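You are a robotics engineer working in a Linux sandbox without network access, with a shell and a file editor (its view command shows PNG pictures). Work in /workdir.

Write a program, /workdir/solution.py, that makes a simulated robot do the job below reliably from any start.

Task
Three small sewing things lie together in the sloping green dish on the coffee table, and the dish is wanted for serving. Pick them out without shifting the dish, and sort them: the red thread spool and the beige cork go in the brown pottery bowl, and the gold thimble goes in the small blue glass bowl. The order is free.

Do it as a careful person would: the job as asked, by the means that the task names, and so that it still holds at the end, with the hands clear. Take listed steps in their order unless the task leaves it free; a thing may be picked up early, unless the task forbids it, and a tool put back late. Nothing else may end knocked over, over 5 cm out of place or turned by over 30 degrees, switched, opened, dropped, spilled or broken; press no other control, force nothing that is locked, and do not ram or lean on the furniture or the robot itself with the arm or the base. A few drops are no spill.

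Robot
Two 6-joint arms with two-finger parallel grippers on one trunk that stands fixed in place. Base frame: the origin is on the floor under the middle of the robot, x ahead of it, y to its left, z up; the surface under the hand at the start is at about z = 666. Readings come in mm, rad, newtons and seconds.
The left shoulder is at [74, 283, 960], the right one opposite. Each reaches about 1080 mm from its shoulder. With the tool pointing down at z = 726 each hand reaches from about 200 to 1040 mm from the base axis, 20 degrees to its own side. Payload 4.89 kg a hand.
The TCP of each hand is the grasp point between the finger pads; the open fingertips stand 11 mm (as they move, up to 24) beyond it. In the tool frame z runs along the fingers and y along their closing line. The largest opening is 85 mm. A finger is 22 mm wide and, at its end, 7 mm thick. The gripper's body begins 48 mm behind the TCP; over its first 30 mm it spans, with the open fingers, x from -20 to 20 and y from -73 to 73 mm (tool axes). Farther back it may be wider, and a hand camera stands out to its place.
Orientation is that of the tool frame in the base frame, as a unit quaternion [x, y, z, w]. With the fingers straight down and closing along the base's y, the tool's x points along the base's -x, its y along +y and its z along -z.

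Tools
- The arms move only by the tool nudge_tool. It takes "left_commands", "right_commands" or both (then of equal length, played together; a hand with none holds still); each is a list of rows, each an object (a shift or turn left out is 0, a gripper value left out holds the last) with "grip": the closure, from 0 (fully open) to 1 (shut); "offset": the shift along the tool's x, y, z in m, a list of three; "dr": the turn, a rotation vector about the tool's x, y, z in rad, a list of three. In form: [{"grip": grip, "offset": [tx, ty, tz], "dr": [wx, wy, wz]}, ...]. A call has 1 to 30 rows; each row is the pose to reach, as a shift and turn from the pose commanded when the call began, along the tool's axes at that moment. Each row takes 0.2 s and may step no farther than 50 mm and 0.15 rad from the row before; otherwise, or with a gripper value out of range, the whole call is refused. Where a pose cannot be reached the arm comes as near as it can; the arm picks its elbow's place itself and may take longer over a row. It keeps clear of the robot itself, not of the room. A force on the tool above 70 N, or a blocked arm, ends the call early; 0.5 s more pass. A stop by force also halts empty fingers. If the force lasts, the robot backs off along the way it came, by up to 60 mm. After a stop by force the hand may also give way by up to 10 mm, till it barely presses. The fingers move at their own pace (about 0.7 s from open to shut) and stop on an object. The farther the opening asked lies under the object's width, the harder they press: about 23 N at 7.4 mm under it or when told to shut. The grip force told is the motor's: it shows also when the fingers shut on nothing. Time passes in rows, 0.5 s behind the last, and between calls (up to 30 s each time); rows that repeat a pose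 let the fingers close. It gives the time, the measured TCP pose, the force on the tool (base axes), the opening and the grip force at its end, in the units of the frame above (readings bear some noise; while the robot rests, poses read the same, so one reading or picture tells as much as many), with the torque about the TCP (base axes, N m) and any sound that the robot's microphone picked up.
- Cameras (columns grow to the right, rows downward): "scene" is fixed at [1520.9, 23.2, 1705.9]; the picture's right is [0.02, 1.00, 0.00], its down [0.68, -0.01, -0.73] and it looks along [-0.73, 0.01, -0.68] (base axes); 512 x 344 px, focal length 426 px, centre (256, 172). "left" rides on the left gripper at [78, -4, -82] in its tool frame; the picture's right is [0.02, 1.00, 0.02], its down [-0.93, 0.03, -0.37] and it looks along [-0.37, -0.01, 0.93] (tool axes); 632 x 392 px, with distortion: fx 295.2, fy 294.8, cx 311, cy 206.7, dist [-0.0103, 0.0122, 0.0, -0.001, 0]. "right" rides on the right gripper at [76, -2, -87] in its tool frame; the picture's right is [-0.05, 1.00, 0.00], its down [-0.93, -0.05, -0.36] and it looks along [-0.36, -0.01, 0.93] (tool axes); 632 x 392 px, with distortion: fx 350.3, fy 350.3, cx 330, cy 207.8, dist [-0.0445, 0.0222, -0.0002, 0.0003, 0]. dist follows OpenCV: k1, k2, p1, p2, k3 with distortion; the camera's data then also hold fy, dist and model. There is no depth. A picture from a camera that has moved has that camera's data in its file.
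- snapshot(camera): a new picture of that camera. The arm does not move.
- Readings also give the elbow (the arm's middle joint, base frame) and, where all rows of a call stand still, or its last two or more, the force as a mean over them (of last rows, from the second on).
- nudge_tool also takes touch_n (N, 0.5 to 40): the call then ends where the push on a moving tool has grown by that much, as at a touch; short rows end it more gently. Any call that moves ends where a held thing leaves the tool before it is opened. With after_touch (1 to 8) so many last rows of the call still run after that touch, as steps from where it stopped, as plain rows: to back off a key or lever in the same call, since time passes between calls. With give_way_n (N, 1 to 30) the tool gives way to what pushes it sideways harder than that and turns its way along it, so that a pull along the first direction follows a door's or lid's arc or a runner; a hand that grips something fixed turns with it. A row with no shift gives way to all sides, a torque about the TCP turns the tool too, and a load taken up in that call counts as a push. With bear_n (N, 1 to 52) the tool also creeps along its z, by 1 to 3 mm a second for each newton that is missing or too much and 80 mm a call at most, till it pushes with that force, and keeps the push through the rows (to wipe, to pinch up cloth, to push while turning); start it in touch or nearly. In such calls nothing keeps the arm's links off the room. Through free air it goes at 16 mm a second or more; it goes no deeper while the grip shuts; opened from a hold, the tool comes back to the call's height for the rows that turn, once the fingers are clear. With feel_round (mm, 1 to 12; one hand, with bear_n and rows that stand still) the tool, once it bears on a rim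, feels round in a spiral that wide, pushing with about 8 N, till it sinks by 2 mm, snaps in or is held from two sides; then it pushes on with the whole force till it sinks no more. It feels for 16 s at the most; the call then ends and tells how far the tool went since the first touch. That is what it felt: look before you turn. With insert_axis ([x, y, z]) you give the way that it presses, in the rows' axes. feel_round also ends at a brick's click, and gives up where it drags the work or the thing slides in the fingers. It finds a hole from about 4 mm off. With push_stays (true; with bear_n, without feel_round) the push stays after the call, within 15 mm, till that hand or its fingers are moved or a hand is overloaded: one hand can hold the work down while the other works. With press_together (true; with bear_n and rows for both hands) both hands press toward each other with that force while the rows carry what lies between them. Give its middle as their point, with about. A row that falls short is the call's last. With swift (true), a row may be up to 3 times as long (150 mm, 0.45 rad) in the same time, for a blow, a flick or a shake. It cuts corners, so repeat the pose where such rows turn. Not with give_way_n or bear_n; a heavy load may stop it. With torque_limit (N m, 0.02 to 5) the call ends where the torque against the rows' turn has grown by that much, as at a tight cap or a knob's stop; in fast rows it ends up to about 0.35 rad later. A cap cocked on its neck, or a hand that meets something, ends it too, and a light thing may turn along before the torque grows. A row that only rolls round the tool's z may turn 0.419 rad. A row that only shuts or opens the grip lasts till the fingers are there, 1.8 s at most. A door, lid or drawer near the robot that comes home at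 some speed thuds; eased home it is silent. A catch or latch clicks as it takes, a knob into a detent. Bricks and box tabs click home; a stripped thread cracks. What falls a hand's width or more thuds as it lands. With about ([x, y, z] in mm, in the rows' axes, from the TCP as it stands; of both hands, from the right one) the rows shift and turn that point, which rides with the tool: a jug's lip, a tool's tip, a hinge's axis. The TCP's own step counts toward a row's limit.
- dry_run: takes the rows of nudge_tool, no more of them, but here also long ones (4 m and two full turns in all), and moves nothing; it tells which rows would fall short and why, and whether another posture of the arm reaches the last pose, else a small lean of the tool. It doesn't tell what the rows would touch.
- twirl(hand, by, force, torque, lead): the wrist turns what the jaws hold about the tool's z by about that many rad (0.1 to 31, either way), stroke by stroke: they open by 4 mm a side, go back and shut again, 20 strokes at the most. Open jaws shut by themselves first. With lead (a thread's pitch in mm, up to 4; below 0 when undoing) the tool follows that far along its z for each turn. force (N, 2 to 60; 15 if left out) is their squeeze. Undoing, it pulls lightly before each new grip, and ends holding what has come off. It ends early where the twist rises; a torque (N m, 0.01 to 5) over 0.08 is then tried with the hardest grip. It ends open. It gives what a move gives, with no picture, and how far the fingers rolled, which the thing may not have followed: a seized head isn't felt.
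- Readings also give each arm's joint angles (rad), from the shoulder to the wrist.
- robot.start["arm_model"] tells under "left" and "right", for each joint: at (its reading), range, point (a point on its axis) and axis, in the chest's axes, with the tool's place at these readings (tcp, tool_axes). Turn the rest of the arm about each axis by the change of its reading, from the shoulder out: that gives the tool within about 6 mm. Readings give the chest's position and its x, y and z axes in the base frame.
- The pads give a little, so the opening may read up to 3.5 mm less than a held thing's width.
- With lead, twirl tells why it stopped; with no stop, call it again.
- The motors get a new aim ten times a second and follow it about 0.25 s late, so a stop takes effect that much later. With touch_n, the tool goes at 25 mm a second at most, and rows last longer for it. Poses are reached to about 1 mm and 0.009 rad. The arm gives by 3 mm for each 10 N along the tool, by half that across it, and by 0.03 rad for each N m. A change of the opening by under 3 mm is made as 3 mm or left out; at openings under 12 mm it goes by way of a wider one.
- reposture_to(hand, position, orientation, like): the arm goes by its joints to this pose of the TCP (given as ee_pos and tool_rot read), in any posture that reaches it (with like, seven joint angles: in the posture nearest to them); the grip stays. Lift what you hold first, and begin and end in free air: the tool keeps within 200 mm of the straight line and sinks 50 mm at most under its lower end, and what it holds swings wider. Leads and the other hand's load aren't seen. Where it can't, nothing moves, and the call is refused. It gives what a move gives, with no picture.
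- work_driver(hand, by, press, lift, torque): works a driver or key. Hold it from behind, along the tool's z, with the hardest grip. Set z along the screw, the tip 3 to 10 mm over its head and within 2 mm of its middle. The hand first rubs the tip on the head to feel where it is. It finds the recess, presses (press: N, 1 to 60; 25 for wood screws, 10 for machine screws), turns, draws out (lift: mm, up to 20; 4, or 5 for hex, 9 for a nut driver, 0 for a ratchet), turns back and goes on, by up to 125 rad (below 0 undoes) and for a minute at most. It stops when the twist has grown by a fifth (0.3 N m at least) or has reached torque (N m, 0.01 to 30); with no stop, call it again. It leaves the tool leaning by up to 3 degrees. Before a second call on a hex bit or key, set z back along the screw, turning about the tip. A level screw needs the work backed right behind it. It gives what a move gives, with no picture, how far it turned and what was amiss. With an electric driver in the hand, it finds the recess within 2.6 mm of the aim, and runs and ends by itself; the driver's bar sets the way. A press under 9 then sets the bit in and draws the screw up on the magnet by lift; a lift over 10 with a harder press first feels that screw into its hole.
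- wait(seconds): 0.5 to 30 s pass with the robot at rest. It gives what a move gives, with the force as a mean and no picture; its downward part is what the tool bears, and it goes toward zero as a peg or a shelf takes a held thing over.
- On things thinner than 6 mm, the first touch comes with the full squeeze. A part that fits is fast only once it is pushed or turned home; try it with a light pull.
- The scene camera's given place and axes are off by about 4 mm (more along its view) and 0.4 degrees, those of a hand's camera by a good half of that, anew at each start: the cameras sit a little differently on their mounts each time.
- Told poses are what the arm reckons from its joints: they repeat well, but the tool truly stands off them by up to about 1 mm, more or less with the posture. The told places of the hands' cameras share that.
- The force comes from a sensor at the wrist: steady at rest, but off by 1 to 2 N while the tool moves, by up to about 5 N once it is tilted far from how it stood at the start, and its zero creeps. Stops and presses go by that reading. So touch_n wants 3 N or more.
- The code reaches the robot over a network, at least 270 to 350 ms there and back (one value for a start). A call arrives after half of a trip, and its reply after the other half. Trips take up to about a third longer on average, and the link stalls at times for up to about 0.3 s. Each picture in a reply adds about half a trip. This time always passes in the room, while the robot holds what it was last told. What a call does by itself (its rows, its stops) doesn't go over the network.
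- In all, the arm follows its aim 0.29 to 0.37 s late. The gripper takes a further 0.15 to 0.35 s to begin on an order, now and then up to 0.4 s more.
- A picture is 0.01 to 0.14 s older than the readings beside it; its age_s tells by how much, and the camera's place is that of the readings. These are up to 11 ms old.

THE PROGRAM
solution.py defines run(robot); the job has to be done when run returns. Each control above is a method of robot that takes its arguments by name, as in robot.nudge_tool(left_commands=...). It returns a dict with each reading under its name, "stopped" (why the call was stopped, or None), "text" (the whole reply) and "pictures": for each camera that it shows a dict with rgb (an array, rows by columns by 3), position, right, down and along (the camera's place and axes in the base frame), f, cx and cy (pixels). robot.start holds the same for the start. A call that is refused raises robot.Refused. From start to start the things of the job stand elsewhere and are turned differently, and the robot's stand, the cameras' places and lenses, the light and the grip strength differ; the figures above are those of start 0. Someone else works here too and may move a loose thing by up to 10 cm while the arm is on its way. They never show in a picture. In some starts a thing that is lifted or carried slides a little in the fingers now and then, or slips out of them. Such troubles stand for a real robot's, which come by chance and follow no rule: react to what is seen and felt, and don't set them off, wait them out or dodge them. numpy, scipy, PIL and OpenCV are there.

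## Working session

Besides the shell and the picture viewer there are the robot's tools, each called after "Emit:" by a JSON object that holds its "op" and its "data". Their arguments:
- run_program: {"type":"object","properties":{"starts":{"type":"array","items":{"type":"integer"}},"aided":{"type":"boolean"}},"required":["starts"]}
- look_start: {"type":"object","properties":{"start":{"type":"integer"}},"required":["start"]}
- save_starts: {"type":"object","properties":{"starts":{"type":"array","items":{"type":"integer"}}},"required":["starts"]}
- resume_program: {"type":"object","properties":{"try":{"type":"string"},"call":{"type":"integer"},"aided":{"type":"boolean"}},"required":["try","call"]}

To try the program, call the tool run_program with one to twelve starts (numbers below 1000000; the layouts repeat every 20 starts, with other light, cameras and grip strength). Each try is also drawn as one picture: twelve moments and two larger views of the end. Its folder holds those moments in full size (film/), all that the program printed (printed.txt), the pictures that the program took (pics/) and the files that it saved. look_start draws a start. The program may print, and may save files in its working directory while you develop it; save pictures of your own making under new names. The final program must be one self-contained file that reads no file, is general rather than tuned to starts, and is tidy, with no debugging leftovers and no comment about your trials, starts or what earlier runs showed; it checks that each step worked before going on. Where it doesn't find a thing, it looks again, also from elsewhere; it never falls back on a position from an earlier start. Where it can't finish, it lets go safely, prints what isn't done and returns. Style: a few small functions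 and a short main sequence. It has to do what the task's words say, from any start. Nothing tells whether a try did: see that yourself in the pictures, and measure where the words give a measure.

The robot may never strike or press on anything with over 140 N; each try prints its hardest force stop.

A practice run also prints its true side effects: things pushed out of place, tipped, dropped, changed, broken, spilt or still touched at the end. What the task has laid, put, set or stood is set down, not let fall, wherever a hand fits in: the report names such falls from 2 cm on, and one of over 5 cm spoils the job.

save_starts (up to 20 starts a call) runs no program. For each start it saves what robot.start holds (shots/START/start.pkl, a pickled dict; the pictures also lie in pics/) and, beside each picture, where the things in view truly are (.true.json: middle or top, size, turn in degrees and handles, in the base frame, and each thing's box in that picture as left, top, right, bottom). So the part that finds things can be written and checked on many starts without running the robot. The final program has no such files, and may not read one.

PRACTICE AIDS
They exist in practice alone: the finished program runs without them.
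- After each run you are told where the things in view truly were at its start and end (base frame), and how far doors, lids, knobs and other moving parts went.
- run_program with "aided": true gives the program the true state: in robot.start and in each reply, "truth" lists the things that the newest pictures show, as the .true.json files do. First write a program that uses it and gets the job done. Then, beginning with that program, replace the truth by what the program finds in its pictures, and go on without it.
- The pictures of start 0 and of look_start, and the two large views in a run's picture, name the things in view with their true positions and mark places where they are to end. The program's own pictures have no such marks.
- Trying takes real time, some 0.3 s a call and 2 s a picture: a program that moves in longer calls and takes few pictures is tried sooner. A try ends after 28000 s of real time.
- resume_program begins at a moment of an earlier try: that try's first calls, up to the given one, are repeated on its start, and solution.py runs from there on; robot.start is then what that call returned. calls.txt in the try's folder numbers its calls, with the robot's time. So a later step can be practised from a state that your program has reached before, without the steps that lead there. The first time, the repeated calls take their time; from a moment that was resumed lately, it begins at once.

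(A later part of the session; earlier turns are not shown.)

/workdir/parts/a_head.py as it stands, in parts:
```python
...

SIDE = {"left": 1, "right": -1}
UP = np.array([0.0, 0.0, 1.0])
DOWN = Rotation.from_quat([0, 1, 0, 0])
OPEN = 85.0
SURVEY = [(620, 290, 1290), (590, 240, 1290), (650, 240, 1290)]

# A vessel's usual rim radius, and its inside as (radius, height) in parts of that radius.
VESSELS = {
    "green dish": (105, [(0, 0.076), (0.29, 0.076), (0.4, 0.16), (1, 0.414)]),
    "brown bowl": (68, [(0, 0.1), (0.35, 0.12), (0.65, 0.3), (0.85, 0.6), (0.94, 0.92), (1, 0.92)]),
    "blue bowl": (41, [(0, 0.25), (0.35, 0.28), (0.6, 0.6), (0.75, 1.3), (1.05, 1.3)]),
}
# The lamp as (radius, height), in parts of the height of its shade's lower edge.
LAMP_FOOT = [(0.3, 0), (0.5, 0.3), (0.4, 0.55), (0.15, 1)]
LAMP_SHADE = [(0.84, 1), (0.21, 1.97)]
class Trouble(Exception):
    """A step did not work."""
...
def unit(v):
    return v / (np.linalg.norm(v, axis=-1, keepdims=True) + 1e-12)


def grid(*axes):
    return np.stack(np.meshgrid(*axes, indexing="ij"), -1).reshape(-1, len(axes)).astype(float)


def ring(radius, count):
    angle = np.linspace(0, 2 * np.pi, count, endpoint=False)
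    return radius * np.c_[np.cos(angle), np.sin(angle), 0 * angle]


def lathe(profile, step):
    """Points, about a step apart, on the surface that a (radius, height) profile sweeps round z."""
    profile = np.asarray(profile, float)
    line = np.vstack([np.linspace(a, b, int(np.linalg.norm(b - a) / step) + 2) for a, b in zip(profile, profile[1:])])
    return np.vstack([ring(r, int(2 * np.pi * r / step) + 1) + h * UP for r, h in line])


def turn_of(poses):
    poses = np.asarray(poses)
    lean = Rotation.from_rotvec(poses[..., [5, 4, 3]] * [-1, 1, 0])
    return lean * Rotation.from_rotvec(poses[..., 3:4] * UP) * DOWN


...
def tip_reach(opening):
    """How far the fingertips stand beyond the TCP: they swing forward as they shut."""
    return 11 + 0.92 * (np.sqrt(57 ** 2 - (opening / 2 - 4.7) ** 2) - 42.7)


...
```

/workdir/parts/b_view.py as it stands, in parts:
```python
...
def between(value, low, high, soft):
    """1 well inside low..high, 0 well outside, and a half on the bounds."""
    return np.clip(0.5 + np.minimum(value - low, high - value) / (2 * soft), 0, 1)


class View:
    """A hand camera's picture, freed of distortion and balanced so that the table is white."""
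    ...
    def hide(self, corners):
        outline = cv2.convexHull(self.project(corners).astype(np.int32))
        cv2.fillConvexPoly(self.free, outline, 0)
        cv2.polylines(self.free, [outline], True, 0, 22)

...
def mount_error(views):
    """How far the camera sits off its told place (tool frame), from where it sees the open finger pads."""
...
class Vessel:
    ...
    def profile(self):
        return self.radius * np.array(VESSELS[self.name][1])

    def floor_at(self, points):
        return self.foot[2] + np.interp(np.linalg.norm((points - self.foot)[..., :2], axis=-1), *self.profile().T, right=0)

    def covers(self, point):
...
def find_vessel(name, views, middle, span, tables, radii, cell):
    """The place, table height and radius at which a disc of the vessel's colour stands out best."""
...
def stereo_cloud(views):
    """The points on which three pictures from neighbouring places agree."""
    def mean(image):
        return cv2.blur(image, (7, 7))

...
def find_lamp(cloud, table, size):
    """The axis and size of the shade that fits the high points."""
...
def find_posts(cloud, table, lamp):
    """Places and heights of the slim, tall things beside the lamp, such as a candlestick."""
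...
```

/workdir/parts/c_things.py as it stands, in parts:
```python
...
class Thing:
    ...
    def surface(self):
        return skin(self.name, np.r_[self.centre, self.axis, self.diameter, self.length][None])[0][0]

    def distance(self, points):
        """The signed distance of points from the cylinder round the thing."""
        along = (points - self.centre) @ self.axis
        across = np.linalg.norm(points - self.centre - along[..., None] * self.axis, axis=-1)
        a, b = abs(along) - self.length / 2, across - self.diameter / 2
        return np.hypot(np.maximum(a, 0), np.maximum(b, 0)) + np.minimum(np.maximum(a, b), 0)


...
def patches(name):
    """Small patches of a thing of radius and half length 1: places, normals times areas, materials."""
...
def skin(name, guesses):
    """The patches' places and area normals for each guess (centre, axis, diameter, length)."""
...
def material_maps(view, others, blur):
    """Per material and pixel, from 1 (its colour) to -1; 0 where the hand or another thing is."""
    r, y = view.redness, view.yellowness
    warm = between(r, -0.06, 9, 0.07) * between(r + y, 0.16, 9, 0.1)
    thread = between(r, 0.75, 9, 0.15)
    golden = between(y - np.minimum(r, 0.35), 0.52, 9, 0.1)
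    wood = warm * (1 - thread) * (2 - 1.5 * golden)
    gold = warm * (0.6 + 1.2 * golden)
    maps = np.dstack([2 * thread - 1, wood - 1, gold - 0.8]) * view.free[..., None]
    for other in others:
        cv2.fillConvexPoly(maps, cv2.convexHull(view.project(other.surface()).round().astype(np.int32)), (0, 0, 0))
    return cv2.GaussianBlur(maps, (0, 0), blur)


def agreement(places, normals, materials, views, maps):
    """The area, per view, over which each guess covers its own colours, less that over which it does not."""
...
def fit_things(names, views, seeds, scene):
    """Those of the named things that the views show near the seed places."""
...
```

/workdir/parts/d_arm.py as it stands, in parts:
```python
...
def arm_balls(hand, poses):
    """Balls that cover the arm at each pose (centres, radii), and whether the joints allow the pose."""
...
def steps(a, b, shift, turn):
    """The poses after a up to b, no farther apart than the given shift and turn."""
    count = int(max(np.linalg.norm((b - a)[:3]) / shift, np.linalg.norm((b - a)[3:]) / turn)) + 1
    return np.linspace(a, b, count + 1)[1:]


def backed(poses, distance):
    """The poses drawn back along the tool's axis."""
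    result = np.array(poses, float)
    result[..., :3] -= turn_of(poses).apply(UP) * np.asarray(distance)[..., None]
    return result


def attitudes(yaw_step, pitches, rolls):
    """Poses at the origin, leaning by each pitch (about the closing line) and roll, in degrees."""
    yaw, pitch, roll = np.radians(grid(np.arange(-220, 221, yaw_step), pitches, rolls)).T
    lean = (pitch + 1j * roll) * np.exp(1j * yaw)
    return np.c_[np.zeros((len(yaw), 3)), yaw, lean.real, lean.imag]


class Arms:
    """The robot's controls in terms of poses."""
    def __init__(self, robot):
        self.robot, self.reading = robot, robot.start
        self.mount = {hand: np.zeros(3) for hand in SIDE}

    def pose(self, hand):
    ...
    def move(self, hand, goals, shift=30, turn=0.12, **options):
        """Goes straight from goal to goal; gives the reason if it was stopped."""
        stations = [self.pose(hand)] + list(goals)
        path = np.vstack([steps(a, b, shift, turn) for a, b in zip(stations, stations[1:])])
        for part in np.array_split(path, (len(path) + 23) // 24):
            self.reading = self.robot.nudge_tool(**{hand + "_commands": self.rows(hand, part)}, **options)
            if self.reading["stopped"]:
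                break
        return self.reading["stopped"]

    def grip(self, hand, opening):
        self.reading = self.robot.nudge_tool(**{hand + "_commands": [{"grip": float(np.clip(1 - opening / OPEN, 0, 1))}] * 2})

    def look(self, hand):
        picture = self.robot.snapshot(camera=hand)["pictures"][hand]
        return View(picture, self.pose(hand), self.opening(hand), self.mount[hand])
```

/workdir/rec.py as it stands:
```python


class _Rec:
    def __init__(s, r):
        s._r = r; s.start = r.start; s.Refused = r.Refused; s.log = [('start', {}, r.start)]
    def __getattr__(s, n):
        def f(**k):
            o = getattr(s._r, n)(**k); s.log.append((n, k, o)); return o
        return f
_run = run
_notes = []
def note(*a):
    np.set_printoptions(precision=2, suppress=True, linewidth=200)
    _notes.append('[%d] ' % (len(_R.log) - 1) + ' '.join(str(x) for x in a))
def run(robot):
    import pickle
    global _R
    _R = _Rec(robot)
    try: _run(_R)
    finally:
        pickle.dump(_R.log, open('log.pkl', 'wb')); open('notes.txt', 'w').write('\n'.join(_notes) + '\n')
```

```bash
cd /workdir; python3 - <<'E'
s=open('parts/a_head.py').read()
a=s.index('VESSELS = {');b=s.index('# The lamp as')
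s=s[:a]+'''VESSELS = {
    DISH: (105, [(0, 0.076), (0.29, 0.076), (0.36, 0.14), (0.63, 0.295), (0.82, 0.39), (1, 0.412)]),
    BROWN: (68, [(0, 0.093), (0.45, 0.093), (0.6, 0.245), (0.75, 0.36), (0.87, 0.6), (0.92, 0.92), (1, 0.92)]),
    BLUE: (43, [(0, 0.17), (0.45, 0.17), (0.6, 0.5), (0.72, 1.23), (1, 1.23)]),
}
'''+s[b:]
s=s.replace('SIDE = {','DISH, BROWN, BLUE = "green dish", "brown bowl", "blue bowl"\nGOALS = {"spool": BROWN, "cork": BROWN, "thimble": BLUE}\n\nSIDE = {')
open('parts/a_head.py','w').write(s)
s=open('parts/b_view.py').read()
s=s.replace('"green dish"','DISH').replace('"brown bowl"','BROWN')
s=s.replace('''    def floor_at(self, points):
        return self.foot[2] + np.interp(np.linalg.norm((points - self.foot)[..., :2], axis=-1), *self.profile().T, right=0)
''','''    def floor_at(self, points, margin=0):
        """The greatest height of the vessel within the margin round each point."""
        out = np.hypot(points[..., 0] - self.foot[0], points[..., 1] - self.foot[1])
        return self.foot[2] + np.interp(out + margin, *self.profile().T) * (out < self.radius + margin)
''')
open('parts/b_view.py','w').write(s)
s=open('parts/c_things.py').read()
s=s.replace("gold = warm * (0.6 + 1.2 * golden)","gold = warm * (0.6 + golden * (0.2 + between(r, 0.08, 9, 0.08)))")
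s+='''def still_there(thing, others, view):
    """Whether a new view shows the thing where it was found."""
    shifts = grid(range(-16, 17, 2), range(-16, 17, 2), [0])
    guesses = np.c_[thing.centre + shifts, np.tile(np.r_[thing.axis, thing.diameter, thing.length], (len(shifts), 1))]
    nearer = [other for other in others if np.linalg.norm(other.centre - view.eye) < np.linalg.norm(thing.centre - view.eye)]
    seen = agreement(*skin(thing.name, guesses), patches(thing.name)[2], [view], [material_maps(view, nearer, 1.5)])
    return seen[np.linalg.norm(shifts, axis=1) < 4].max() > max(0.85 * seen.max(), 0)


'''
open('parts/c_things.py','w').write(s)
s=open('parts/d_arm.py').read()
s=s.replace("(len(path) + 23) // 24","(len(path) + 29) // 30")
open('parts/d_arm.py','w').write(s)
E
cat > parts/e_scene.py <<'E'
# ---------------------------------------------------------------- the scene and the ways through it

def survey_pose(hand, station=-1):
    x, y, z = SURVEY[station]
    return np.array([x, SIDE[hand] * y, z, -SIDE[hand] * np.pi / 2, 0, 0])


class Scene:
    """What has been seen: the table, the vessels, the things, and what the arms have to keep off."""

    def __init__(self, views):
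        self.first_views = every = views["left"] + views["right"]
        usual = VESSELS[DISH][0]
        dish = find_vessel(DISH, every, (650, 0), 560, np.arange(500, 780, 12), usual * np.array([0.92, 1, 1.08]), 5)
        dish = find_vessel(DISH, every, dish.foot, 170, dish.foot[2] + np.arange(-14, 15, 2), dish.radius + np.arange(-6, 7, 1.5), 2)
        self.table, self.scale = dish.foot[2], dish.radius / usual
        self.vessels, self.things = {DISH: dish}, {}
        for name in (BROWN, BLUE):
            self.vessels[name] = find_vessel(name, every, (650, 0), 560, [self.table], VESSELS[name][0] * np.arange(0.86, 1.15, 0.02), 2)
        cloud = np.vstack([stereo_cloud(views[hand]) for hand in SIDE])
        self.lamp, support = find_lamp(cloud, self.table, 222 * self.scale)
        shapes = [(self.lamp, self.lamp[2] * np.array(LAMP_FOOT + LAMP_SHADE))]
        self.posts = find_posts(cloud, self.table, self.lamp)
        shapes += [(post, [(50, 15), (22, 40), (25, post[2])]) for post in self.posts]
        fixed = [grid([100, 150], np.arange(-520, 521, 15), [770, 800])]
        fixed += [lathe(shape, 8) + np.r_[at[:2], self.table] for at, shape in shapes]
        parked = lathe([(20, -25), (100, 40), (100, 300)], 15)
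        self.obstacles = {hand: cKDTree(np.vstack(fixed + [parked + survey_pose(hand)[:3] * [1, -1, 1]])) for hand in SIDE}
        note("scene", self.table, self.scale, self.lamp, support, np.round(self.posts).tolist(), list(self.vessels.values()))

    def floor_at(self, points, margin=0):
        middle = points.reshape(-1, 3).mean(0)
        near = [vessel for vessel in self.vessels.values() if np.linalg.norm(middle - vessel.foot) < vessel.radius + 150]
        return np.max([vessel.floor_at(points, margin) for vessel in near] + [self.table + 0 * points[..., 2]], axis=0)

    def clearance(self, hand, poses):
        """The gap between the arm and the obstacles at each pose, up to 60; -99 if out of reach."""
        centres, radii, allowed = arm_balls(hand, poses)
        gaps = np.full(len(poses), -99.0)
        gaps[allowed] = (self.obstacles[hand].query(centres[allowed], distance_upper_bound=125)[0] - radii).min(1)
        return np.minimum(gaps, 60)

    def raised(self, poses):
        """The poses drawn back to the height at which a held thing passes over the bowls."""
        lack = np.maximum(self.table + 135 - poses[..., 2], 0)
        return backed(poses, lack / np.cos(np.linalg.norm(poses[..., 4:], axis=-1)))

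    def access(self, hand, poses):
        """The least clearance on the way down to each pose."""
        return np.min([self.clearance(hand, stage) for stage in np.linspace(poses, self.raised(poses), 4)], axis=0)

    def ease(self, hand, point):
        """The share of the attitudes in which the hand can bring its fingertips to a point."""
        poses = attitudes(30, range(-36, 37, 18), range(-20, 21, 20))
        poses[:, :3] = point
        return np.mean(self.access(hand, backed(poses, 24)) > SAFE_GAP)

    def route(self, hand, start, goal):
        """Stations from start to goal that keep off the obstacles."""
        def gap(stations):
            path = np.vstack([steps(a, b, 20, 0.15) for a, b in zip([start] + stations, stations)])
            return self.clearance(hand, path).min()

        wanted = min(self.clearance(hand, np.array([start, goal])).min() - 4, 35)
        shifts = np.random.default_rng(0).normal(size=(300, 6)) * [100, 100, 100, 0.6, 0.15, 0.15] * np.linspace(0, 2, 300)[:, None]
        shifts[:, 2] = abs(shifts[:, 2])
        for shift in shifts:
            aside = shift * [1, 1, 1, 0, 0, 0]
            for stations in ([(start + goal) / 2 + shift, goal], [start + aside, goal + aside, goal]):
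                if gap(stations) >= wanted:
                    return stations
        raise Trouble(f"there is no free way for the {hand} arm")


# ---------------------------------------------------------------- planning a grasp and a set-down

def finger_points(opening):
    """Points along the edges of the pads and knuckles, in the tool frame."""
    half, tip = opening / 2, tip_reach(opening)
    points = np.vstack([grid([-11, -4, 4, 11], [half, half + 7.5], [tip, tip - 8, tip - 17]),
                        grid([-11, 0, 11], [half, half + 15], [tip - 28]),
                        grid([-17, 0, 17], [half + 24], [tip - 40]), grid([-20, 20], [half + 34], [tip - 55])])
    return np.vstack([points, points * [1, -1, 1]])


def carried(poses, points):
    """Points of the tool frame as they stand at each pose."""
    return poses[:, None, :3] + points @ turn_of(poses).as_matrix().transpose(0, 2, 1)


def room(points, others):
    """For each set of points, its least distance from the other things."""
    return np.min([other.distance(points).min(1) for other in others] + [np.full(len(points), 20.0)], axis=0)


def posture_merit(scene, hand, poses, now):
    """Favours poses that are far from the obstacles, upright and little turned from the present one."""
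    gaps = scene.access(hand, poses)
    merit = 0.2 * np.minimum(gaps, 35) - 4 * np.linalg.norm(poses[:, 4:], axis=1) - 0.3 * abs(poses[:, 3] - now[3])
    return np.where(gaps > SAFE_GAP, merit, -np.inf)


def plan_grasp(scene, hand, now, thing, others, failed):
    """The pose, opening and width of the grasp that holds the thing best and leaves the fingers most room."""
    poses = attitudes(10, range(-42, 43, 7), range(-16, 17, 8))
    poses[:, :3] = thing.centre
    slant = np.degrees(np.arcsin(np.minimum(abs(turn_of(poses).apply([0, 1, 0]) @ thing.axis), 1)))
    poses, slant = poses[abs(slant - 45) > 30], slant[abs(slant - 45) > 30]
    start = posture_merit(scene, hand, backed(poses, 15), now) - 0.3 * (45 - abs(slant - 45)) - 1.5 * (slant > 45)
    for pose in failed:
        start -= 3 * np.cos(poses[:, 3] - pose[3]) ** 8
    best = (-np.inf,)
    for width, fitting in ((thing.diameter, slant < 45), (thing.length, slant > 45)):
        fitting = fitting & (start > start.max() - 12)
        for gap, depth, aside in grid([3, 5, 8], [0, 2, 4, 6, 9, 13], [-5, 0, 5]) if fitting.any() else []:
            tried = poses[fitting]
            tried[:, :3] -= turn_of(tried).apply([aside, 0, tip_reach(width) - depth])
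            points = carried(tried, np.vstack([finger_points(width + 2 * gap), finger_points(width)]))
            over_floor = (points[..., 2] - scene.floor_at(points)).min(1)
            merit = (start[fitting] + 3 * np.minimum(over_floor, 2) + 1.5 * np.minimum(room(points, others), 3.5)
                     + 2 * np.log(gap) + 3.5 * np.log(depth + 2) - 0.3 * abs(aside))
            if merit.max() > best[0]:
                k = merit.argmax()
                best = merit.max(), tried[merit.argmax()], width + 2 * gap, width
                info = gap, depth, aside, over_floor[k], room(points, others)[k], slant[fitting][k], scene.access(hand, tried[k:k + 1])[0]
    if best[0] == -np.inf:
        raise Trouble(f"the {hand} hand cannot get at the {thing.name}")
    note("grasp", hand, thing.name, *best, "gap depth aside floor room slant access", np.array(info))
    return best[1:]


def plan_set_down(scene, hand, now, held, vessel, others):
    """The pose at which the held thing (given in the tool frame) rests in the vessel, with room to let go."""
    skin_points, fingers = held.surface()[::3], finger_points(2 * abs(held.surface()[:, 1]).max() + RELEASE)
    poses = attitudes(20, range(-42, 43, 7), range(-30, 31, 10))
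    poses[:, :3] = vessel.foot + 25 * UP - turn_of(poses).apply(held.centre)
    askew = abs(np.sin(2 * np.arccos(np.clip(turn_of(poses).apply(held.axis)[:, 2], -1, 1))))
    shared = list(GOALS.values()).count(vessel.name) > 1 + len(others)
    best = (-np.inf,)
    for spot in np.vstack([ring(share * vessel.radius, count) for share, count in ((0, 1), (0.2, 8), (0.42, 8))]):
        tried = poses + np.r_[spot, 0, 0, 0]
        body, tips = carried(tried, skin_points), carried(tried, fingers)
        sink = np.minimum((body[..., 2] - scene.floor_at(body, 1)).min(1), (tips[..., 2] - scene.floor_at(tips, 3)).min(1))
        tried[:, 2] -= sink
        fall = body[..., 2].min(1) - sink - scene.floor_at(vessel.foot)
        points = np.concatenate([body, tips], axis=1) - sink[:, None, None] * UP
        free = np.min([room(points - back * turn_of(tried).apply(UP)[:, None], others) for back in (0, 15)], axis=0)
        merit = 1.5 * np.minimum(free, 4) - 0.7 * fall - 2.5 * askew - 0.15 * abs(np.linalg.norm(spot) - shared * 0.2 * vessel.radius)
        good = merit + 7 > max(best[0], -25)
        if good.any():
            merit = merit[good] + posture_merit(scene, hand, tried[good], now)
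            if merit.max() > best[0]:
                k = merit.argmax()
                best = merit.max(), tried[good][merit.argmax()]
                info = spot, fall[good][k], free[good][k], askew[good][k]
    if best[0] == -np.inf:
        raise Trouble(f"the {hand} hand cannot get into the {vessel.name}")
    note("set", *best, "spot fall free askew", np.hstack(info))
    return best[1]


E
cat > parts/f_job.py <<'E'
# ---------------------------------------------------------------- looking

def survey(arms):
    """Lifts both hands high over the table and takes three pictures with each."""
    views = {}
    for hand in SIDE:
        high = arms.pose(hand)
        high[2] = SURVEY[0][2]
        arms.go(hand, [high], shift=45)
        pictures = []
        for station in range(len(SURVEY)):
            arms.go(hand, [survey_pose(hand, station)], shift=45)
            pictures.append(arms.picture(hand))
        arms.mount[hand] = mount_error([View(*picture, np.zeros(3)) for picture in pictures])
        views[hand] = [View(*picture, arms.mount[hand]) for picture in pictures]
    note("mount", arms.mount)
    return views


def travel(arms, scene, hand, goal):
    """Brings a hand to a pose at or above the carrying height."""
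    if arms.pose(hand)[2] < scene.raised(arms.pose(hand))[2] - 5:
        arms.go(hand, [scene.raised(arms.pose(hand))], shift=10)
    arms.go(hand, scene.route(hand, arms.pose(hand), goal), shift=22 if arms.held else 35)


def park(arms, scene, hand):
    if np.linalg.norm(arms.pose(hand) - survey_pose(hand)) > 10:
        travel(arms, scene, hand, survey_pose(hand))


def choose_hand(arms, scene, source, goal):
    """The hand that best reaches both places; the other one is parked."""
    def merit(hand):
        at_work = arms.pose(hand)[2] < SURVEY[0][2] - 50
        return scene.ease(hand, source + 20 * UP) * min(scene.ease(hand, goal + 20 * UP) + 1e-4, 0.15) * (1 + 0.4 * at_work)

    idle, hand = sorted(SIDE, key=merit)
    park(arms, scene, idle)
    return hand


def look_at(arms, scene, hand, target, count, distance=110):
    """Views of a place: one from as straight above as can be, the others from well apart."""
    poses = attitudes(20, range(-36, 37, 12), range(-24, 25, 12))
    poses[:, :3] = target + 20 * UP - turn_of(poses).apply([15, 0, distance])
    poses = scene.raised(poses)
    gaps = scene.clearance(hand, poses)
    if gaps.max() <= SAFE_GAP:
        raise Trouble(f"the {hand} hand cannot get to where it has to look")
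    poses, gaps = poses[gaps > SAFE_GAP], gaps[gaps > SAFE_GAP]
    ways = unit(carried(poses, np.array([CAMERA]))[:, 0] - target)
    views, worth = [], -np.maximum(np.arccos(ways[:, 2]), 0.2)
    for _ in range(count):
        turning = np.linalg.norm((poses - arms.pose(hand))[:, 3:], axis=1)
        travel(arms, scene, hand, poses[np.argmax(worth - 0.06 * turning + 0.01 * np.minimum(gaps, 35))])
        views.append(arms.look(hand))
        apart = np.min([np.linalg.norm(ways - unit(view.eye - target), axis=1) for view in views], axis=0)
        worth = np.minimum(apart, 0.65) - np.maximum(np.arccos(ways[:, 2]), 0.7)
    return views


def update_vessel(scene, name, views):
    """Measures a vessel anew; tells whether it is plainly seen where it was expected."""
    old = scene.vessels[name]
    new = find_vessel(name, views[-1:], old.foot, old.radius + 160, [scene.table], [old.radius], 2)
    shift = np.linalg.norm((new.foot - old.foot)[:2])
    if shift < 20:
        tables = scene.table + np.arange(-12, 13) if name == DISH and len(views) > 2 else [scene.table]
        new = find_vessel(name, views, new.foot, 1.4 * old.radius, tables, old.radius + np.arange(-3, 4), 1.2)
    note("vessel", new, "shift", shift)
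    if new.score > 0.3:
        scene.vessels[name] = new
        scene.table, scene.scale = new.foot[2], scene.vessels[DISH].radius / VESSELS[DISH][0]
        for vessel in scene.vessels.values():
            vessel.foot[2] = scene.table
    return new.score > 0.3 and shift < 20


def look_into(arms, scene, hand, name, count):
    """Views into a vessel, following it if it has been moved."""
    for _ in range(3):
        views = look_at(arms, scene, hand, scene.vessels[name].foot, count)
        if update_vessel(scene, name, views):
            return views
        update_vessel(scene, name, look_at(arms, scene, hand, scene.vessels[name].foot, 1, distance=230))
    raise Trouble(f"the {name} is not to be seen")


def inspect(arms, scene, hand, names, vessel, count=3):
    views = look_into(arms, scene, hand, vessel, count)
    vessel = scene.vessels[vessel]
    seeds = grid(*[np.arange(-100, 101, 4)] * 2, np.arange(8, 40, 4))
    seeds = seeds[np.hypot(seeds[:, 0], seeds[:, 1]) < vessel.radius - 12] + vessel.foot * [1, 1, 0]
    seeds[:, 2] += scene.floor_at(seeds)
    found = fit_things(names, views, seeds, scene)
    for thing in found.values():
        note("found", thing)
    return found


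# ---------------------------------------------------------------- handling

def lower(arms, hand, pose):
    """Feels its way down to a pose; gives how far short of it the hand has stopped."""
    if not arms.move(hand, [backed(pose, 40)], shift=4, touch_n=5):
        arms.move(hand, [pose], shift=1.5, touch_n=4)
    note("lowered", (pose - arms.pose(hand))[:3], arms.reading["stopped"], arms.reading[hand + "_wrist_force"])
    return (pose - arms.pose(hand))[:3] @ turn_of(pose).apply(UP)


def pick(arms, scene, hand, thing, others, failed):
    pose, opening, width = plan_grasp(scene, hand, arms.pose(hand), thing, others, failed)
    travel(arms, scene, hand, scene.raised(pose))
    arms.grip(hand, opening)
    if not still_there(thing, others, arms.look(hand)):
        raise Trouble(f"the {thing.name} is not where it was")
    failed.append(pose)
    short = lower(arms, hand, pose)
    if short > 4:
        raise Trouble(f"the fingers met something on the way to the {thing.name}")
    if arms.reading["stopped"]:
        arms.go(hand, [backed(arms.pose(hand), 2)])
    arms.grip(hand, 0)
    note("gripped", arms.opening(hand), width, arms.reading[hand + "_wrist_force"], arms.reading[hand + "_grasp_force"])
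    if not 0.55 * width < arms.opening(hand) < width + 5:
        arms.grip(hand, opening)
        raise Trouble(f"the fingers did not close on the {thing.name}")
    pose = arms.pose(hand)
    inverse = turn_of(pose).inv()
    arms.held = replace(thing, centre=inverse.apply(thing.centre - pose[:3]) * [1, 0, 1], axis=inverse.apply(thing.axis))
    arms.go(hand, [scene.raised(pose)], shift=8)


def set_down(arms, scene, hand, name, others):
    look_into(arms, scene, hand, name, 1)
    pose = plan_set_down(scene, hand, arms.pose(hand), arms.held, scene.vessels[name], others)
    travel(arms, scene, hand, scene.raised(pose))
    if lower(arms, hand, backed(pose, -3)) > 22:
        raise Trouble(f"something is in the way in the {name}")
    note("release", arms.opening(hand))
    arms.grip(hand, arms.opening(hand) + RELEASE)
    arms.held = None
    arms.go(hand, [scene.raised(pose)], shift=8)


def run(robot):
    arms = Arms(robot)
    scene = Scene(survey(arms))
    left = list(GOALS)
    placed = {BROWN: {}, BLUE: {}}
    for name, goal in GOALS.items():
        hand = choose_hand(arms, scene, scene.vessels[DISH].foot, scene.vessels[goal].foot)
        failed = []
        for _ in range(3):
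            try:
                found = inspect(arms, scene, hand, left, DISH)
                thing = found.pop(name)
                pick(arms, scene, hand, thing, list(found.values()), failed)
                break
            except Trouble as trouble:
                note("TROUBLE", trouble)
        set_down(arms, scene, hand, goal, list(placed[goal].values()))
        left.remove(name)
        placed[goal] = inspect(arms, scene, hand, list(placed[goal]) + [name], goal, 2)
    park(arms, scene, hand)
E
python3 - <<'E'
s=open('parts/a_head.py').read()
s=s.replace("OPEN = 85.0\n","OPEN = 85.0                # the widest opening\nRELEASE = 11               # how much wider the fingers go to let a thing go\nSAFE_GAP = 18              # the least gap between an arm and an obstacle\nCAMERA = (77, 0, -85)      # about where a hand's camera rides, in the tool frame\n")
open('parts/a_head.py','w').write(s)
s=open('parts/d_arm.py').read()
s=s.replace("        self.mount = {hand: np.zeros(3) for hand in SIDE}\n","        self.mount = {}      # each camera's offset from its told place\n        self.held = None     # the thing in the fingers, in the tool frame\n")
a=s.index('    def look(self')
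s=s[:a]+'''    def picture(self, hand):
        return self.robot.snapshot(camera=hand)["pictures"][hand], self.pose(hand), self.opening(hand)

    def look(self, hand):
        view = View(*self.picture(hand), self.mount[hand])
        if self.held:
            view.hide(view.pose[:3] + turn_of(view.pose).apply(self.held.surface()))
        return view


'''
s=s.replace('''    def grip(self''','''    def go(self, hand, goals, shift=30):
        """A move through free air, which has to arrive."""
        stopped = self.move(hand, goals, shift)
        if stopped or np.linalg.norm((self.pose(hand) - goals[-1])[:3]) > 8:
            raise Trouble(f"the {hand} hand did not get where it was sent: {stopped}")

    def grip(self''')
open('parts/d_arm.py','w').write(s)
E
cat parts/*.py rec.py > solution.py
```

```text
(no output)
```

Emit:
{"op": "run_program", "data": {"starts": [0,3,17], "aided": true}}

```text
start 0: the program ran to its end; ended at 253 s after 87 calls; force stops 0; side effects: none; picture: runs/007_start0/film.png
truly, at the start (base frame, mm): thread spool middle [747.0, 155.0, 697.0], turned 174.0 degrees; porridge bowl middle [282.0, 216.0, 699.0], turned 104.0 degrees; cork middle [753.0, 190.0, 690.0], turned 176.0 degrees; thimble middle [729.0, 181.0, 683.0], turned 58.0 degrees; tea light bowl middle [904.0, -164.0, 695.0], turned -62.0 degrees; candlestick middle [448.0, 296.0, 762.0], turned 172.0 degrees; pebble middle [487.0, 201.0, 680.0], turned -92.0 degrees; table lamp middle [719.0, 394.0, 893.0], turned 176.0 degrees; pebble middle [594.0, 104.0, 680.0], turned -137.0 degrees; reading glasses middle [441.0, 538.0, 685.0], turned -86.0 degrees; table lamp switch middle [763.0, 298.0, 737.0], turned to -0.0 degrees (shut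 0.0, open 20.0); glazed dish middle [748.0, 173.0, 690.0], turned 176.0 degrees
truly, at the end (base frame, mm): thread spool middle [295.0, 222.0, 696.0], turned 176.0 degrees; porridge bowl middle [283.0, 215.0, 699.0], turned 105.0 degrees; cork middle [267.0, 206.0, 686.0], turned 129.0 degrees; thimble middle [908.0, -156.0, 683.0], turned 64.0 degrees; tea light bowl middle [904.0, -164.0, 695.0], turned -62.0 degrees
truly, parts that move: table lamp switch turns from 0 (shut) to 20 (open) degrees: -0 at the start, -0 to -0 on the way, -0 at the end

start 3: the program ran to its end; ended at 255 s after 88 calls; force stops 0; side effects: none; picture: runs/007_start3/film.png
truly, at the start (base frame, mm): thread spool middle [754.0, -77.0, 637.0], turned 99.0 degrees; porridge bowl middle [601.0, 232.0, 635.0], turned -45.0 degrees; cork middle [778.0, -90.0, 627.0], turned 178.0 degrees; thimble middle [759.0, -63.0, 620.0], turned -157.0 degrees; tea light bowl middle [512.0, 4.0, 631.0], turned 18.0 degrees; candlestick middle [818.0, 220.0, 689.0], turned 112.0 degrees; pebble middle [754.0, 156.0, 618.0], turned 175.0 degrees; pebble middle [667.0, 42.0, 618.0], turned 75.0 degrees; glazed dish middle [761.0, -82.0, 628.0], turned 94.0 degrees; table lamp switch middle [874.0, -80.0, 670.0], turned to -0.0 degrees (shut 0.0, open 20.0); table lamp middle [954.0, -29.0, 811.0], turned 94.0 degrees
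truly, at the end (base frame, mm): thread spool middle [611.0, 230.0, 625.0], turned 96.0 degrees; porridge bowl middle [601.0, 233.0, 635.0], turned -43.0 degrees; cork middle [599.0, 257.0, 630.0], turned 136.0 degrees; thimble middle [499.0, 0.0, 620.0], turned 150.0 degrees; tea light bowl middle [512.0, 4.0, 631.0], turned 18.0 degrees
truly, parts that move: table lamp switch turns from 0 (shut) to 20 (open) degrees: -0 at the start, -0 to -0 on the way, -0 at the end

start 17: the program ran to its end; ended at 264 s after 88 calls; force stops 0; side effects: none; picture: runs/007_start17/film.png
truly, at the start (base frame, mm): thread spool middle [489.0, -148.0, 690.0], turned 0.0 degrees; porridge bowl middle [752.0, 197.0, 692.0], turned 104.0 degrees; cork middle [482.0, -183.0, 683.0], turned 5.0 degrees; thimble middle [505.0, -169.0, 677.0], turned 93.0 degrees; tea light bowl middle [968.0, -46.0, 688.0], turned 175.0 degrees; table lamp switch middle [484.0, -290.0, 731.0], turned to -0.0 degrees (shut 0.0, open 20.0); table lamp middle [534.0, -382.0, 886.0], turned 0.0 degrees; glazed dish middle [490.0, -166.0, 684.0], turned 0.0 degrees; pebble middle [647.0, -70.0, 673.0], turned 24.0 degrees; pebble middle [676.0, -124.0, 673.0], turned 61.0 degrees
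truly, at the end (base frame, mm): thread spool middle [743.0, 192.0, 689.0], turned -8.0 degrees; porridge bowl middle [753.0, 198.0, 692.0], turned 104.0 degrees; cork middle [767.0, 215.0, 685.0], turned -26.0 degrees; thimble middle [967.0, -37.0, 677.0], turned 78.0 degrees; tea light bowl middle [968.0, -46.0, 688.0], turned 175.0 degrees
truly, parts that move: table lamp switch turns from 0 (shut) to 20 (open) degrees: -0 at the start, -0 to -0 on the way, -0 at the end
```

```bash
cd /workdir; cat > nt.sh <<'E'
#!/bin/bash
for d in "$@"; do echo "== $d"; sed -E 's/np\.float(64|32)//g; s/array//g; s/(name|centre|axis|diameter|length|foot|radius)=//g; s/([0-9]\.[0-9]{2})[0-9]+/\1/g; s/[(),]//g; s/ +/ /g; s/Thing|Vessel//g; s/the force on the tool changed.*tool got/touch/' $d/notes.txt; done
E
chmod +x nt.sh; ./nt.sh runs/007*
```

```text
== runs/007_start0
[14] mount {'left': [ 1.3 -1.45 0.45] 'right': [1.45 2.4 1.3 ]}
[14] scene 662 1.06 [725.22 396.23 236.59] 1380 [[444.0 295.0 197.0 684.0]] ['green dish' [750 173 662] 111.9 score=0.61 'brown bowl' [284 214 662] 73.44 score=0.47 'blue bowl' [ 908 -164 662] 49.02 score=0.58]
[20] vessel 'green dish' [747.44 172.84 665. ] 110.9 score=0.76 shift 4.51
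[20] found 'spool' [748. 156.3 697.12] [-0.04 -0.08 1. ] 29.98 45.03 score=0.38
[20] found 'cork' [753.3 190.43 688.87] [-0.01 0.03 1. ] 28.06 30.04 score=0.51
[20] found 'thimble' [725.88 182.21 682.92] [-0.91 0.33 -0.24] 19.83 23.98 score=0.37
[20] grasp right spool 28.27 [748.89 151.26 710.47 1.75 0.06 -0.36] 45.98 29.98 gap depth aside floor room slant access [ 8. 9. 0. 5.58 4.57 2.83 41.86]
[25] lowered [-0.31 0.16 0.07] None [-0.1 -0.9 0.8]
[26] gripped 28.8 29.98 [-0.6 -0.7 0.9] 23.4
[29] vessel 'brown bowl' [282.94 215.74 665. ] 71.44 score=0.72 shift 2.93
[29] set 11.65 [293.61 222.63 709.26 1.75 0.04 -0.24] spot fall free askew [10.1 10.1 0. 0. 20. 0.15]
[32] lowered [-0.61 0.65 -5.45] stopped in row 27 right hand: touch [-0.2 -0.7 1.2]
[32] release 28.8
[38] vessel 'brown bowl' [282.69 216.29 665. ] 72.44 score=0.65 shift 2.93
[38] found 'spool' [292.15 223.96 695.7 ] [-0.04 0.1 -0.99] 30.41 45.66 score=0.66
[44] vessel 'green dish' [746.88 173.48 665. ] 110.9 score=0.69 shift 1.55
[44] found 'cork' [753.2 190.77 689.02] [ 0.01 -0.03 1. ] 28.54 29.97 score=0.77
[44] found 'thimble' [729.19 182.28 682.33] [ 0.94 0.07 -0.33] 18.58 24.41 score=0.38
[44] grasp right cork 25.74 [748.46 183.75 704.23 0.7 -0.28 -0.42] 44.54 28.54 gap depth aside floor room slant access [ 8. 6. 0. 2.29 4.54 6.01 37.02]
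[49] lowered [-0.04 0.15 -0.37] None [-0.5 -0.8 1.5]
[50] gripped 25.6 28.54 [-0.2 -1.1 2.0] 22.6
[53] vessel 'brown bowl' [282.83 215.23 665. ] 71.44 score=0.71 shift 0.62
[53] set 2.73 [264.97 196.83 711.83 0.7 0.19 0.16] spot fall free askew [-21.22 -21.22 0. 3.29 5.99 0.99]
[56] lowered [-0.38 -1.03 -0.88] None [0.7 -0.3 1.9]
[56] release 25.6
[62] vessel 'brown bowl' [282.98 214.58 665. ] 72.44 score=0.70 shift 1.54
[62] found 'spool' [293.8 224.54 695.27] [-0.03 -0.09 1. ] 30.76 44.97 score=0.65
[62] found 'cork' [246.26 198.88 697.85] [-0.52 -0.63 0.58] 28.73 30.53 score=0.97
[68] vessel 'green dish' [747.52 173.32 665. ] 110.9 score=0.68 shift 1.42
[68] found 'thimble' [723.98 178.11 682.89] [ 0.93 -0.21 -0.31] 18.14 23.72 score=0.28
[68] grasp right thimble 16.61 [729.94 175.07 706.21 1.22 0.18 -0.33] 39.72 23.72 gap depth aside floor room slant access [ 8. 0. 5. 1.93 20. 84.58 21.39]
[73] lowered [0.44 0.17 0.51] None [-0.1 -0.6 0.7]
[74] gripped 24.8 23.72 [0.5 -1.0 0.9] 22.5
[77] vessel 'blue bowl' [ 902.75 -165.25 665. ] 48.02 score=0.68 shift 5.12
[77] set -2.92 [ 899.28 -171.27 724.54 1.05 -0.24 -0.42] spot fall free askew [ 0. 0. 0. 19.77 20. 0.05]
[80] lowered [-0.42 0.15 0.2 ] None [-0.9 -1.5 1.1]
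[80] release 24.8
[86] vessel 'blue bowl' [ 903.9 -164.9 665. ] 49.02 score=0.70 shift 2.02
[86] found 'thimble' [ 908.48 -155.68 681.18] [ 0.91 -0.41 -0.08] 18.36 22.96 score=0.20
== runs/007_start17
[14] mount {'left': [ 1.95 -1.45 -0.5 ] 'right': [ 0. 0.45 -0.65]}
[14] scene 668 1.04 [ 529.98 -387.18 231.51] 1600 [[850.0 -311.0 183.0 897.0]] ['green dish' [ 491 -161 668] 109.5 score=0.58 'brown bowl' [750 198 668] 70.72 score=0.73 'blue bowl' [964 -44 668] 47.30 score=0.62]
[20] vessel 'green dish' [ 490.2 -166.2 660. ] 110.5 score=0.79 shift 3.53
[20] found 'spool' [ 489.55 -148.46 692.21] [ 0. -0.08 -1. ] 30.29 45.07 score=0.41
[20] found 'cork' [ 482.28 -183.4 684.15] [-0.02 -0.08 1. ] 27.93 30.11 score=0.58
[20] found 'thimble' [ 505.09 -168.91 678.4 ] [-1. 0.07 -0.02] 20.17 24.82 score=0.22
[20] grasp left spool 28.90 [ 488.66 -143.43 705.53 -1.4 -0.06 0.36] 46.29 30.29 gap depth aside floor room slant access [ 8. 9. 0. 5.13 3.51 0.72 48.86]
[25] lowered [-0.14 0.07 0.33] None [1.2 1.1 -0.7]
[26] gripped 29.1 30.29 [1.0 1.2 -0.5] 28.3
[29] vessel 'brown bowl' [751.87 197.87 660. ] 69.72 score=0.70 shift 1.46
[29] set 11.77 [741.42 191.39 703.39 -1.4 -0.04 0.24] spot fall free askew [-9.86 -9.86 0. 0. 20. 0.1 ]
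[32] lowered [ 0.44 -2.93 -10.72] stopped in row 23 left hand: touch [0.6 0.5 0.4]
[32] release 28.8
[38] vessel 'brown bowl' [752.54 198.54 660. ] 69.72 score=0.68 shift 3.22
[38] found 'spool' [741.44 190.48 690.79] [-0.07 -0.09 -0.99] 30.53 45.58 score=0.65
[44] vessel 'green dish' [ 489.8 -166.6 659. ] 110.5 score=0.68 shift 0.70
[44] found 'cork' [ 481.97 -184.7 682.87] [-0. -0.04 1. ] 28.06 29.92 score=0.80
[44] found 'thimble' [ 505.36 -170.66 676.78] [-1. 0.06 -0.02] 19.90 24.40 score=0.50
[44] grasp left cork 27.05 [ 482.78 -182.47 697.97 -1.92 0.17 0.46] 44.06 28.06 gap depth aside floor room slant access [ 8. 9. 5. 3.13 5.04 0.78 33.29]
[49] lowered [-0.22 0.13 0.07] None [1.9 0.1 -1.1]
[50] gripped 26.2 28.06 [1.7 0.2 -1.0] 28.8
[53] vessel 'brown bowl' [752.42 197.22 659. ] 70.72 score=0.70 shift 0.39
[53] set 3.18 [768.77 215.19 702.47 -2.09 -0.15 0.09] spot fall free askew [21. 21. 0. 3.34 8.12 0.89]
[56] lowered [ 0.92 -0.67 -3.58] stopped in row 27 left hand: touch [0.2 0.9 -0.6]
[56] release 26.2
[62] vessel 'brown bowl' [753.09 197.09 659. ] 69.72 score=0.78 shift 1.46
[62] found 'spool' [793.03 184.84 707.87] [-0.12 0.1 -0.99] 30.18 45.21 score=0.34
[62] found 'cork' [716.46 216.1 695.51] [-0.79 -0.25 0.57] 28.72 30.50 score=0.98
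[68] vessel 'green dish' [ 489.4 -166.2 660. ] 110.5 score=0.68 shift 1.58
[68] found 'thimble' [ 507.4 -167.23 677.71] [-0.99 0.13 -0.06] 18.84 24.79 score=0.47
[68] grasp left thimble 23.54 [ 500.15 -165.95 696.94 -0.17 -0.6 0.11] 34.84 18.84 gap depth aside floor room slant access [ 8. 4. 5. 2.59 20. 2.41 38.09]
[73] lowered [ 0.15 0.05 -0.16] None [-1.2 3.0 -0.1]
[74] gripped 19.8 18.84 [-1.2 3.0 0.0] 28.7
[77] vessel 'blue bowl' [966.48 -47.52 660. ] 47.30 score=0.66 shift 4.26
[77] set -4.90 [961.48 -45.7 719.16 -0.35 -0.46 0.17] spot fall free askew [ 0. 0. 0. 21.45 20. 0.12]
[80] lowered [-0.2 0.02 0.31] None [-0.6 2.6 -0.4]
[80] release 19.5
[86] vessel 'blue bowl' [966.96 -45.44 660. ] 47.30 score=0.69 shift 4.75
[86] found 'thimble' [967.88 -38.95 676.56] [-0.97 0.16 -0.16] 18.59 22.32 score=0.17
== runs/007_start3
[14] mount {'left': [ 0.8 -1.75 -1.1 ] 'right': [ 2.85 2.85 -0.95]}
[14] scene 598 0.94 [949.33 -26.8 210.58] 1980 [[818.0 222.0 182.0 621.0] [1081.0 17.0 180.0 206.0]] ['green dish' [762 -80 598] 99.60 score=0.78 'brown bowl' [600 234 598] 63.92 score=0.74 'blue bowl' [512 6 598] 41.28 score=0.71]
[20] vessel 'green dish' [760.16 -82.24 605. ] 100.60 score=0.83 shift 1.64
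[20] found 'spool' [755.02 -77.2 635.49] [0.65 0.28 0.71] 27.26 40.59 score=0.44
[20] found 'cork' [776.23 -91.2 626.09] [-0.04 -0.1 -0.99] 25.59 26.98 score=0.59
[20] found 'thimble' [760.64 -61.64 620.6 ] [-0.27 0.96 -0.1 ] 18.03 21.62 score=0.09
[20] grasp right spool 21.08 [743.21 -72.97 655.37 0.17 -0.53 0.19] 43.26 27.26 gap depth aside floor room slant access [ 8. 0. 0. 5.29 3.01 0.96 35.56]
[26] lowered [ 0.31 0.23 -0.03] None [-0.1 -0.7 1.6]
[27] gripped 27.1 27.26 [-0.1 -1.1 1.6] 39.7
[30] vessel 'brown bowl' [600.59 231.39 605. ] 62.92 score=0.69 shift 1.92
[30] set 11.46 [615.8 231.39 651.19 0. 0.12 0. ] spot fall free askew [12.58 0. 0. 0. 20. 0.42]
[33] lowered [-0.57 0.59 -2.19] stopped in row 27 right hand: touch [-0.1 0.3 0.5]
[33] release 27.1
[39] vessel 'brown bowl' [600.38 231.18 605. ] 63.92 score=0.70 shift 1.30
[39] found 'spool' [607.76 231.04 627.66] [ 0.95 0.15 -0.28] 27.22 41.12 score=0.82
[45] vessel 'green dish' [761.12 -82.48 604. ] 100.60 score=0.74 shift 1.97
[45] found 'cork' [779.04 -90.55 627.06] [ 0.05 -0.01 1. ] 25.23 27.14 score=0.78
[45] found 'thimble' [760.23 -62.22 620.32] [ 0.01 -1. -0.03] 16.86 21.06 score=0.31
[45] grasp right cork 25.90 [769.53 -87.09 641.52 -0.35 -0.57 0.21] 41.23 25.23 gap depth aside floor room slant access [ 8. 6. 0. 2.58 4.58 0.31 29.85]
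[50] lowered [-0.77 -0.39 0.22] None [0.0 -0.8 1.4]
[51] gripped 23.2 25.23 [0.2 -0.9 1.7] 39.5
[54] vessel 'brown bowl' [600.98 231.78 604. ] 63.92 score=0.73 shift 0.11
[54] set -2.19 [598.11 257.57 653.07 -1.4 -0.17 -0.03] spot fall free askew [ 0. 26.85 0. 8.61 2.88 0.98]
[57] lowered [-0.18 -0.24 -0.19] None [-0.3 0.0 0.5]
[57] release 23.2
[63] vessel 'brown bowl' [601.57 232.37 604. ] 63.92 score=0.78 shift 0.11
[63] found 'spool' [611.8 230.11 623.32] [-1. -0.04 -0.04] 27.14 40.94 score=0.76
[63] found 'cork' [616.2 263.63 632.9 ] [-0.52 -0.36 -0.78] 26.07 27.69 score=0.99
[69] vessel 'green dish' [761.28 -81.52 604. ] 100.60 score=0.72 shift 1.52
[69] found 'thimble' [760.27 -61.48 619.72] [-0.02 -0.99 -0.12] 17.14 21.29 score=0.28
[69] grasp right thimble 19.92 [760.27 -72.51 639.44 1.57 -0. -0.73] 33.14 17.14 gap depth aside floor room slant access [ 8. 2. 5. 2.58 20. 1.12 24.34]
[74] lowered [-0.43 0.09 -0.36] None [0.9 0.2 -2.4]
[75] gripped 15.1 17.14 [0.5 0.7 -2.2] 39.8
[78] vessel 'blue bowl' [512.53 3.73 604. ] 43.28 score=0.70 shift 3.35
[78] set -1.98 [513.57 -2.18 660.65 1.75 0.08 -0.48] spot fall free askew [ 0. 0. 0. 17.78 20. 0.23]
[81] lowered [-0.07 -0.4 0.4 ] None [0.0 0.5 -2.1]
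[81] release 15.1
[87] vessel 'blue bowl' [512.66 3.86 604. ] 43.28 score=0.69 shift 1.01
[87] found 'thimble' [498.81 0.44 619.59] [ 0.06 -0.99 -0.15] 16.30 19.64 score=0.16
```

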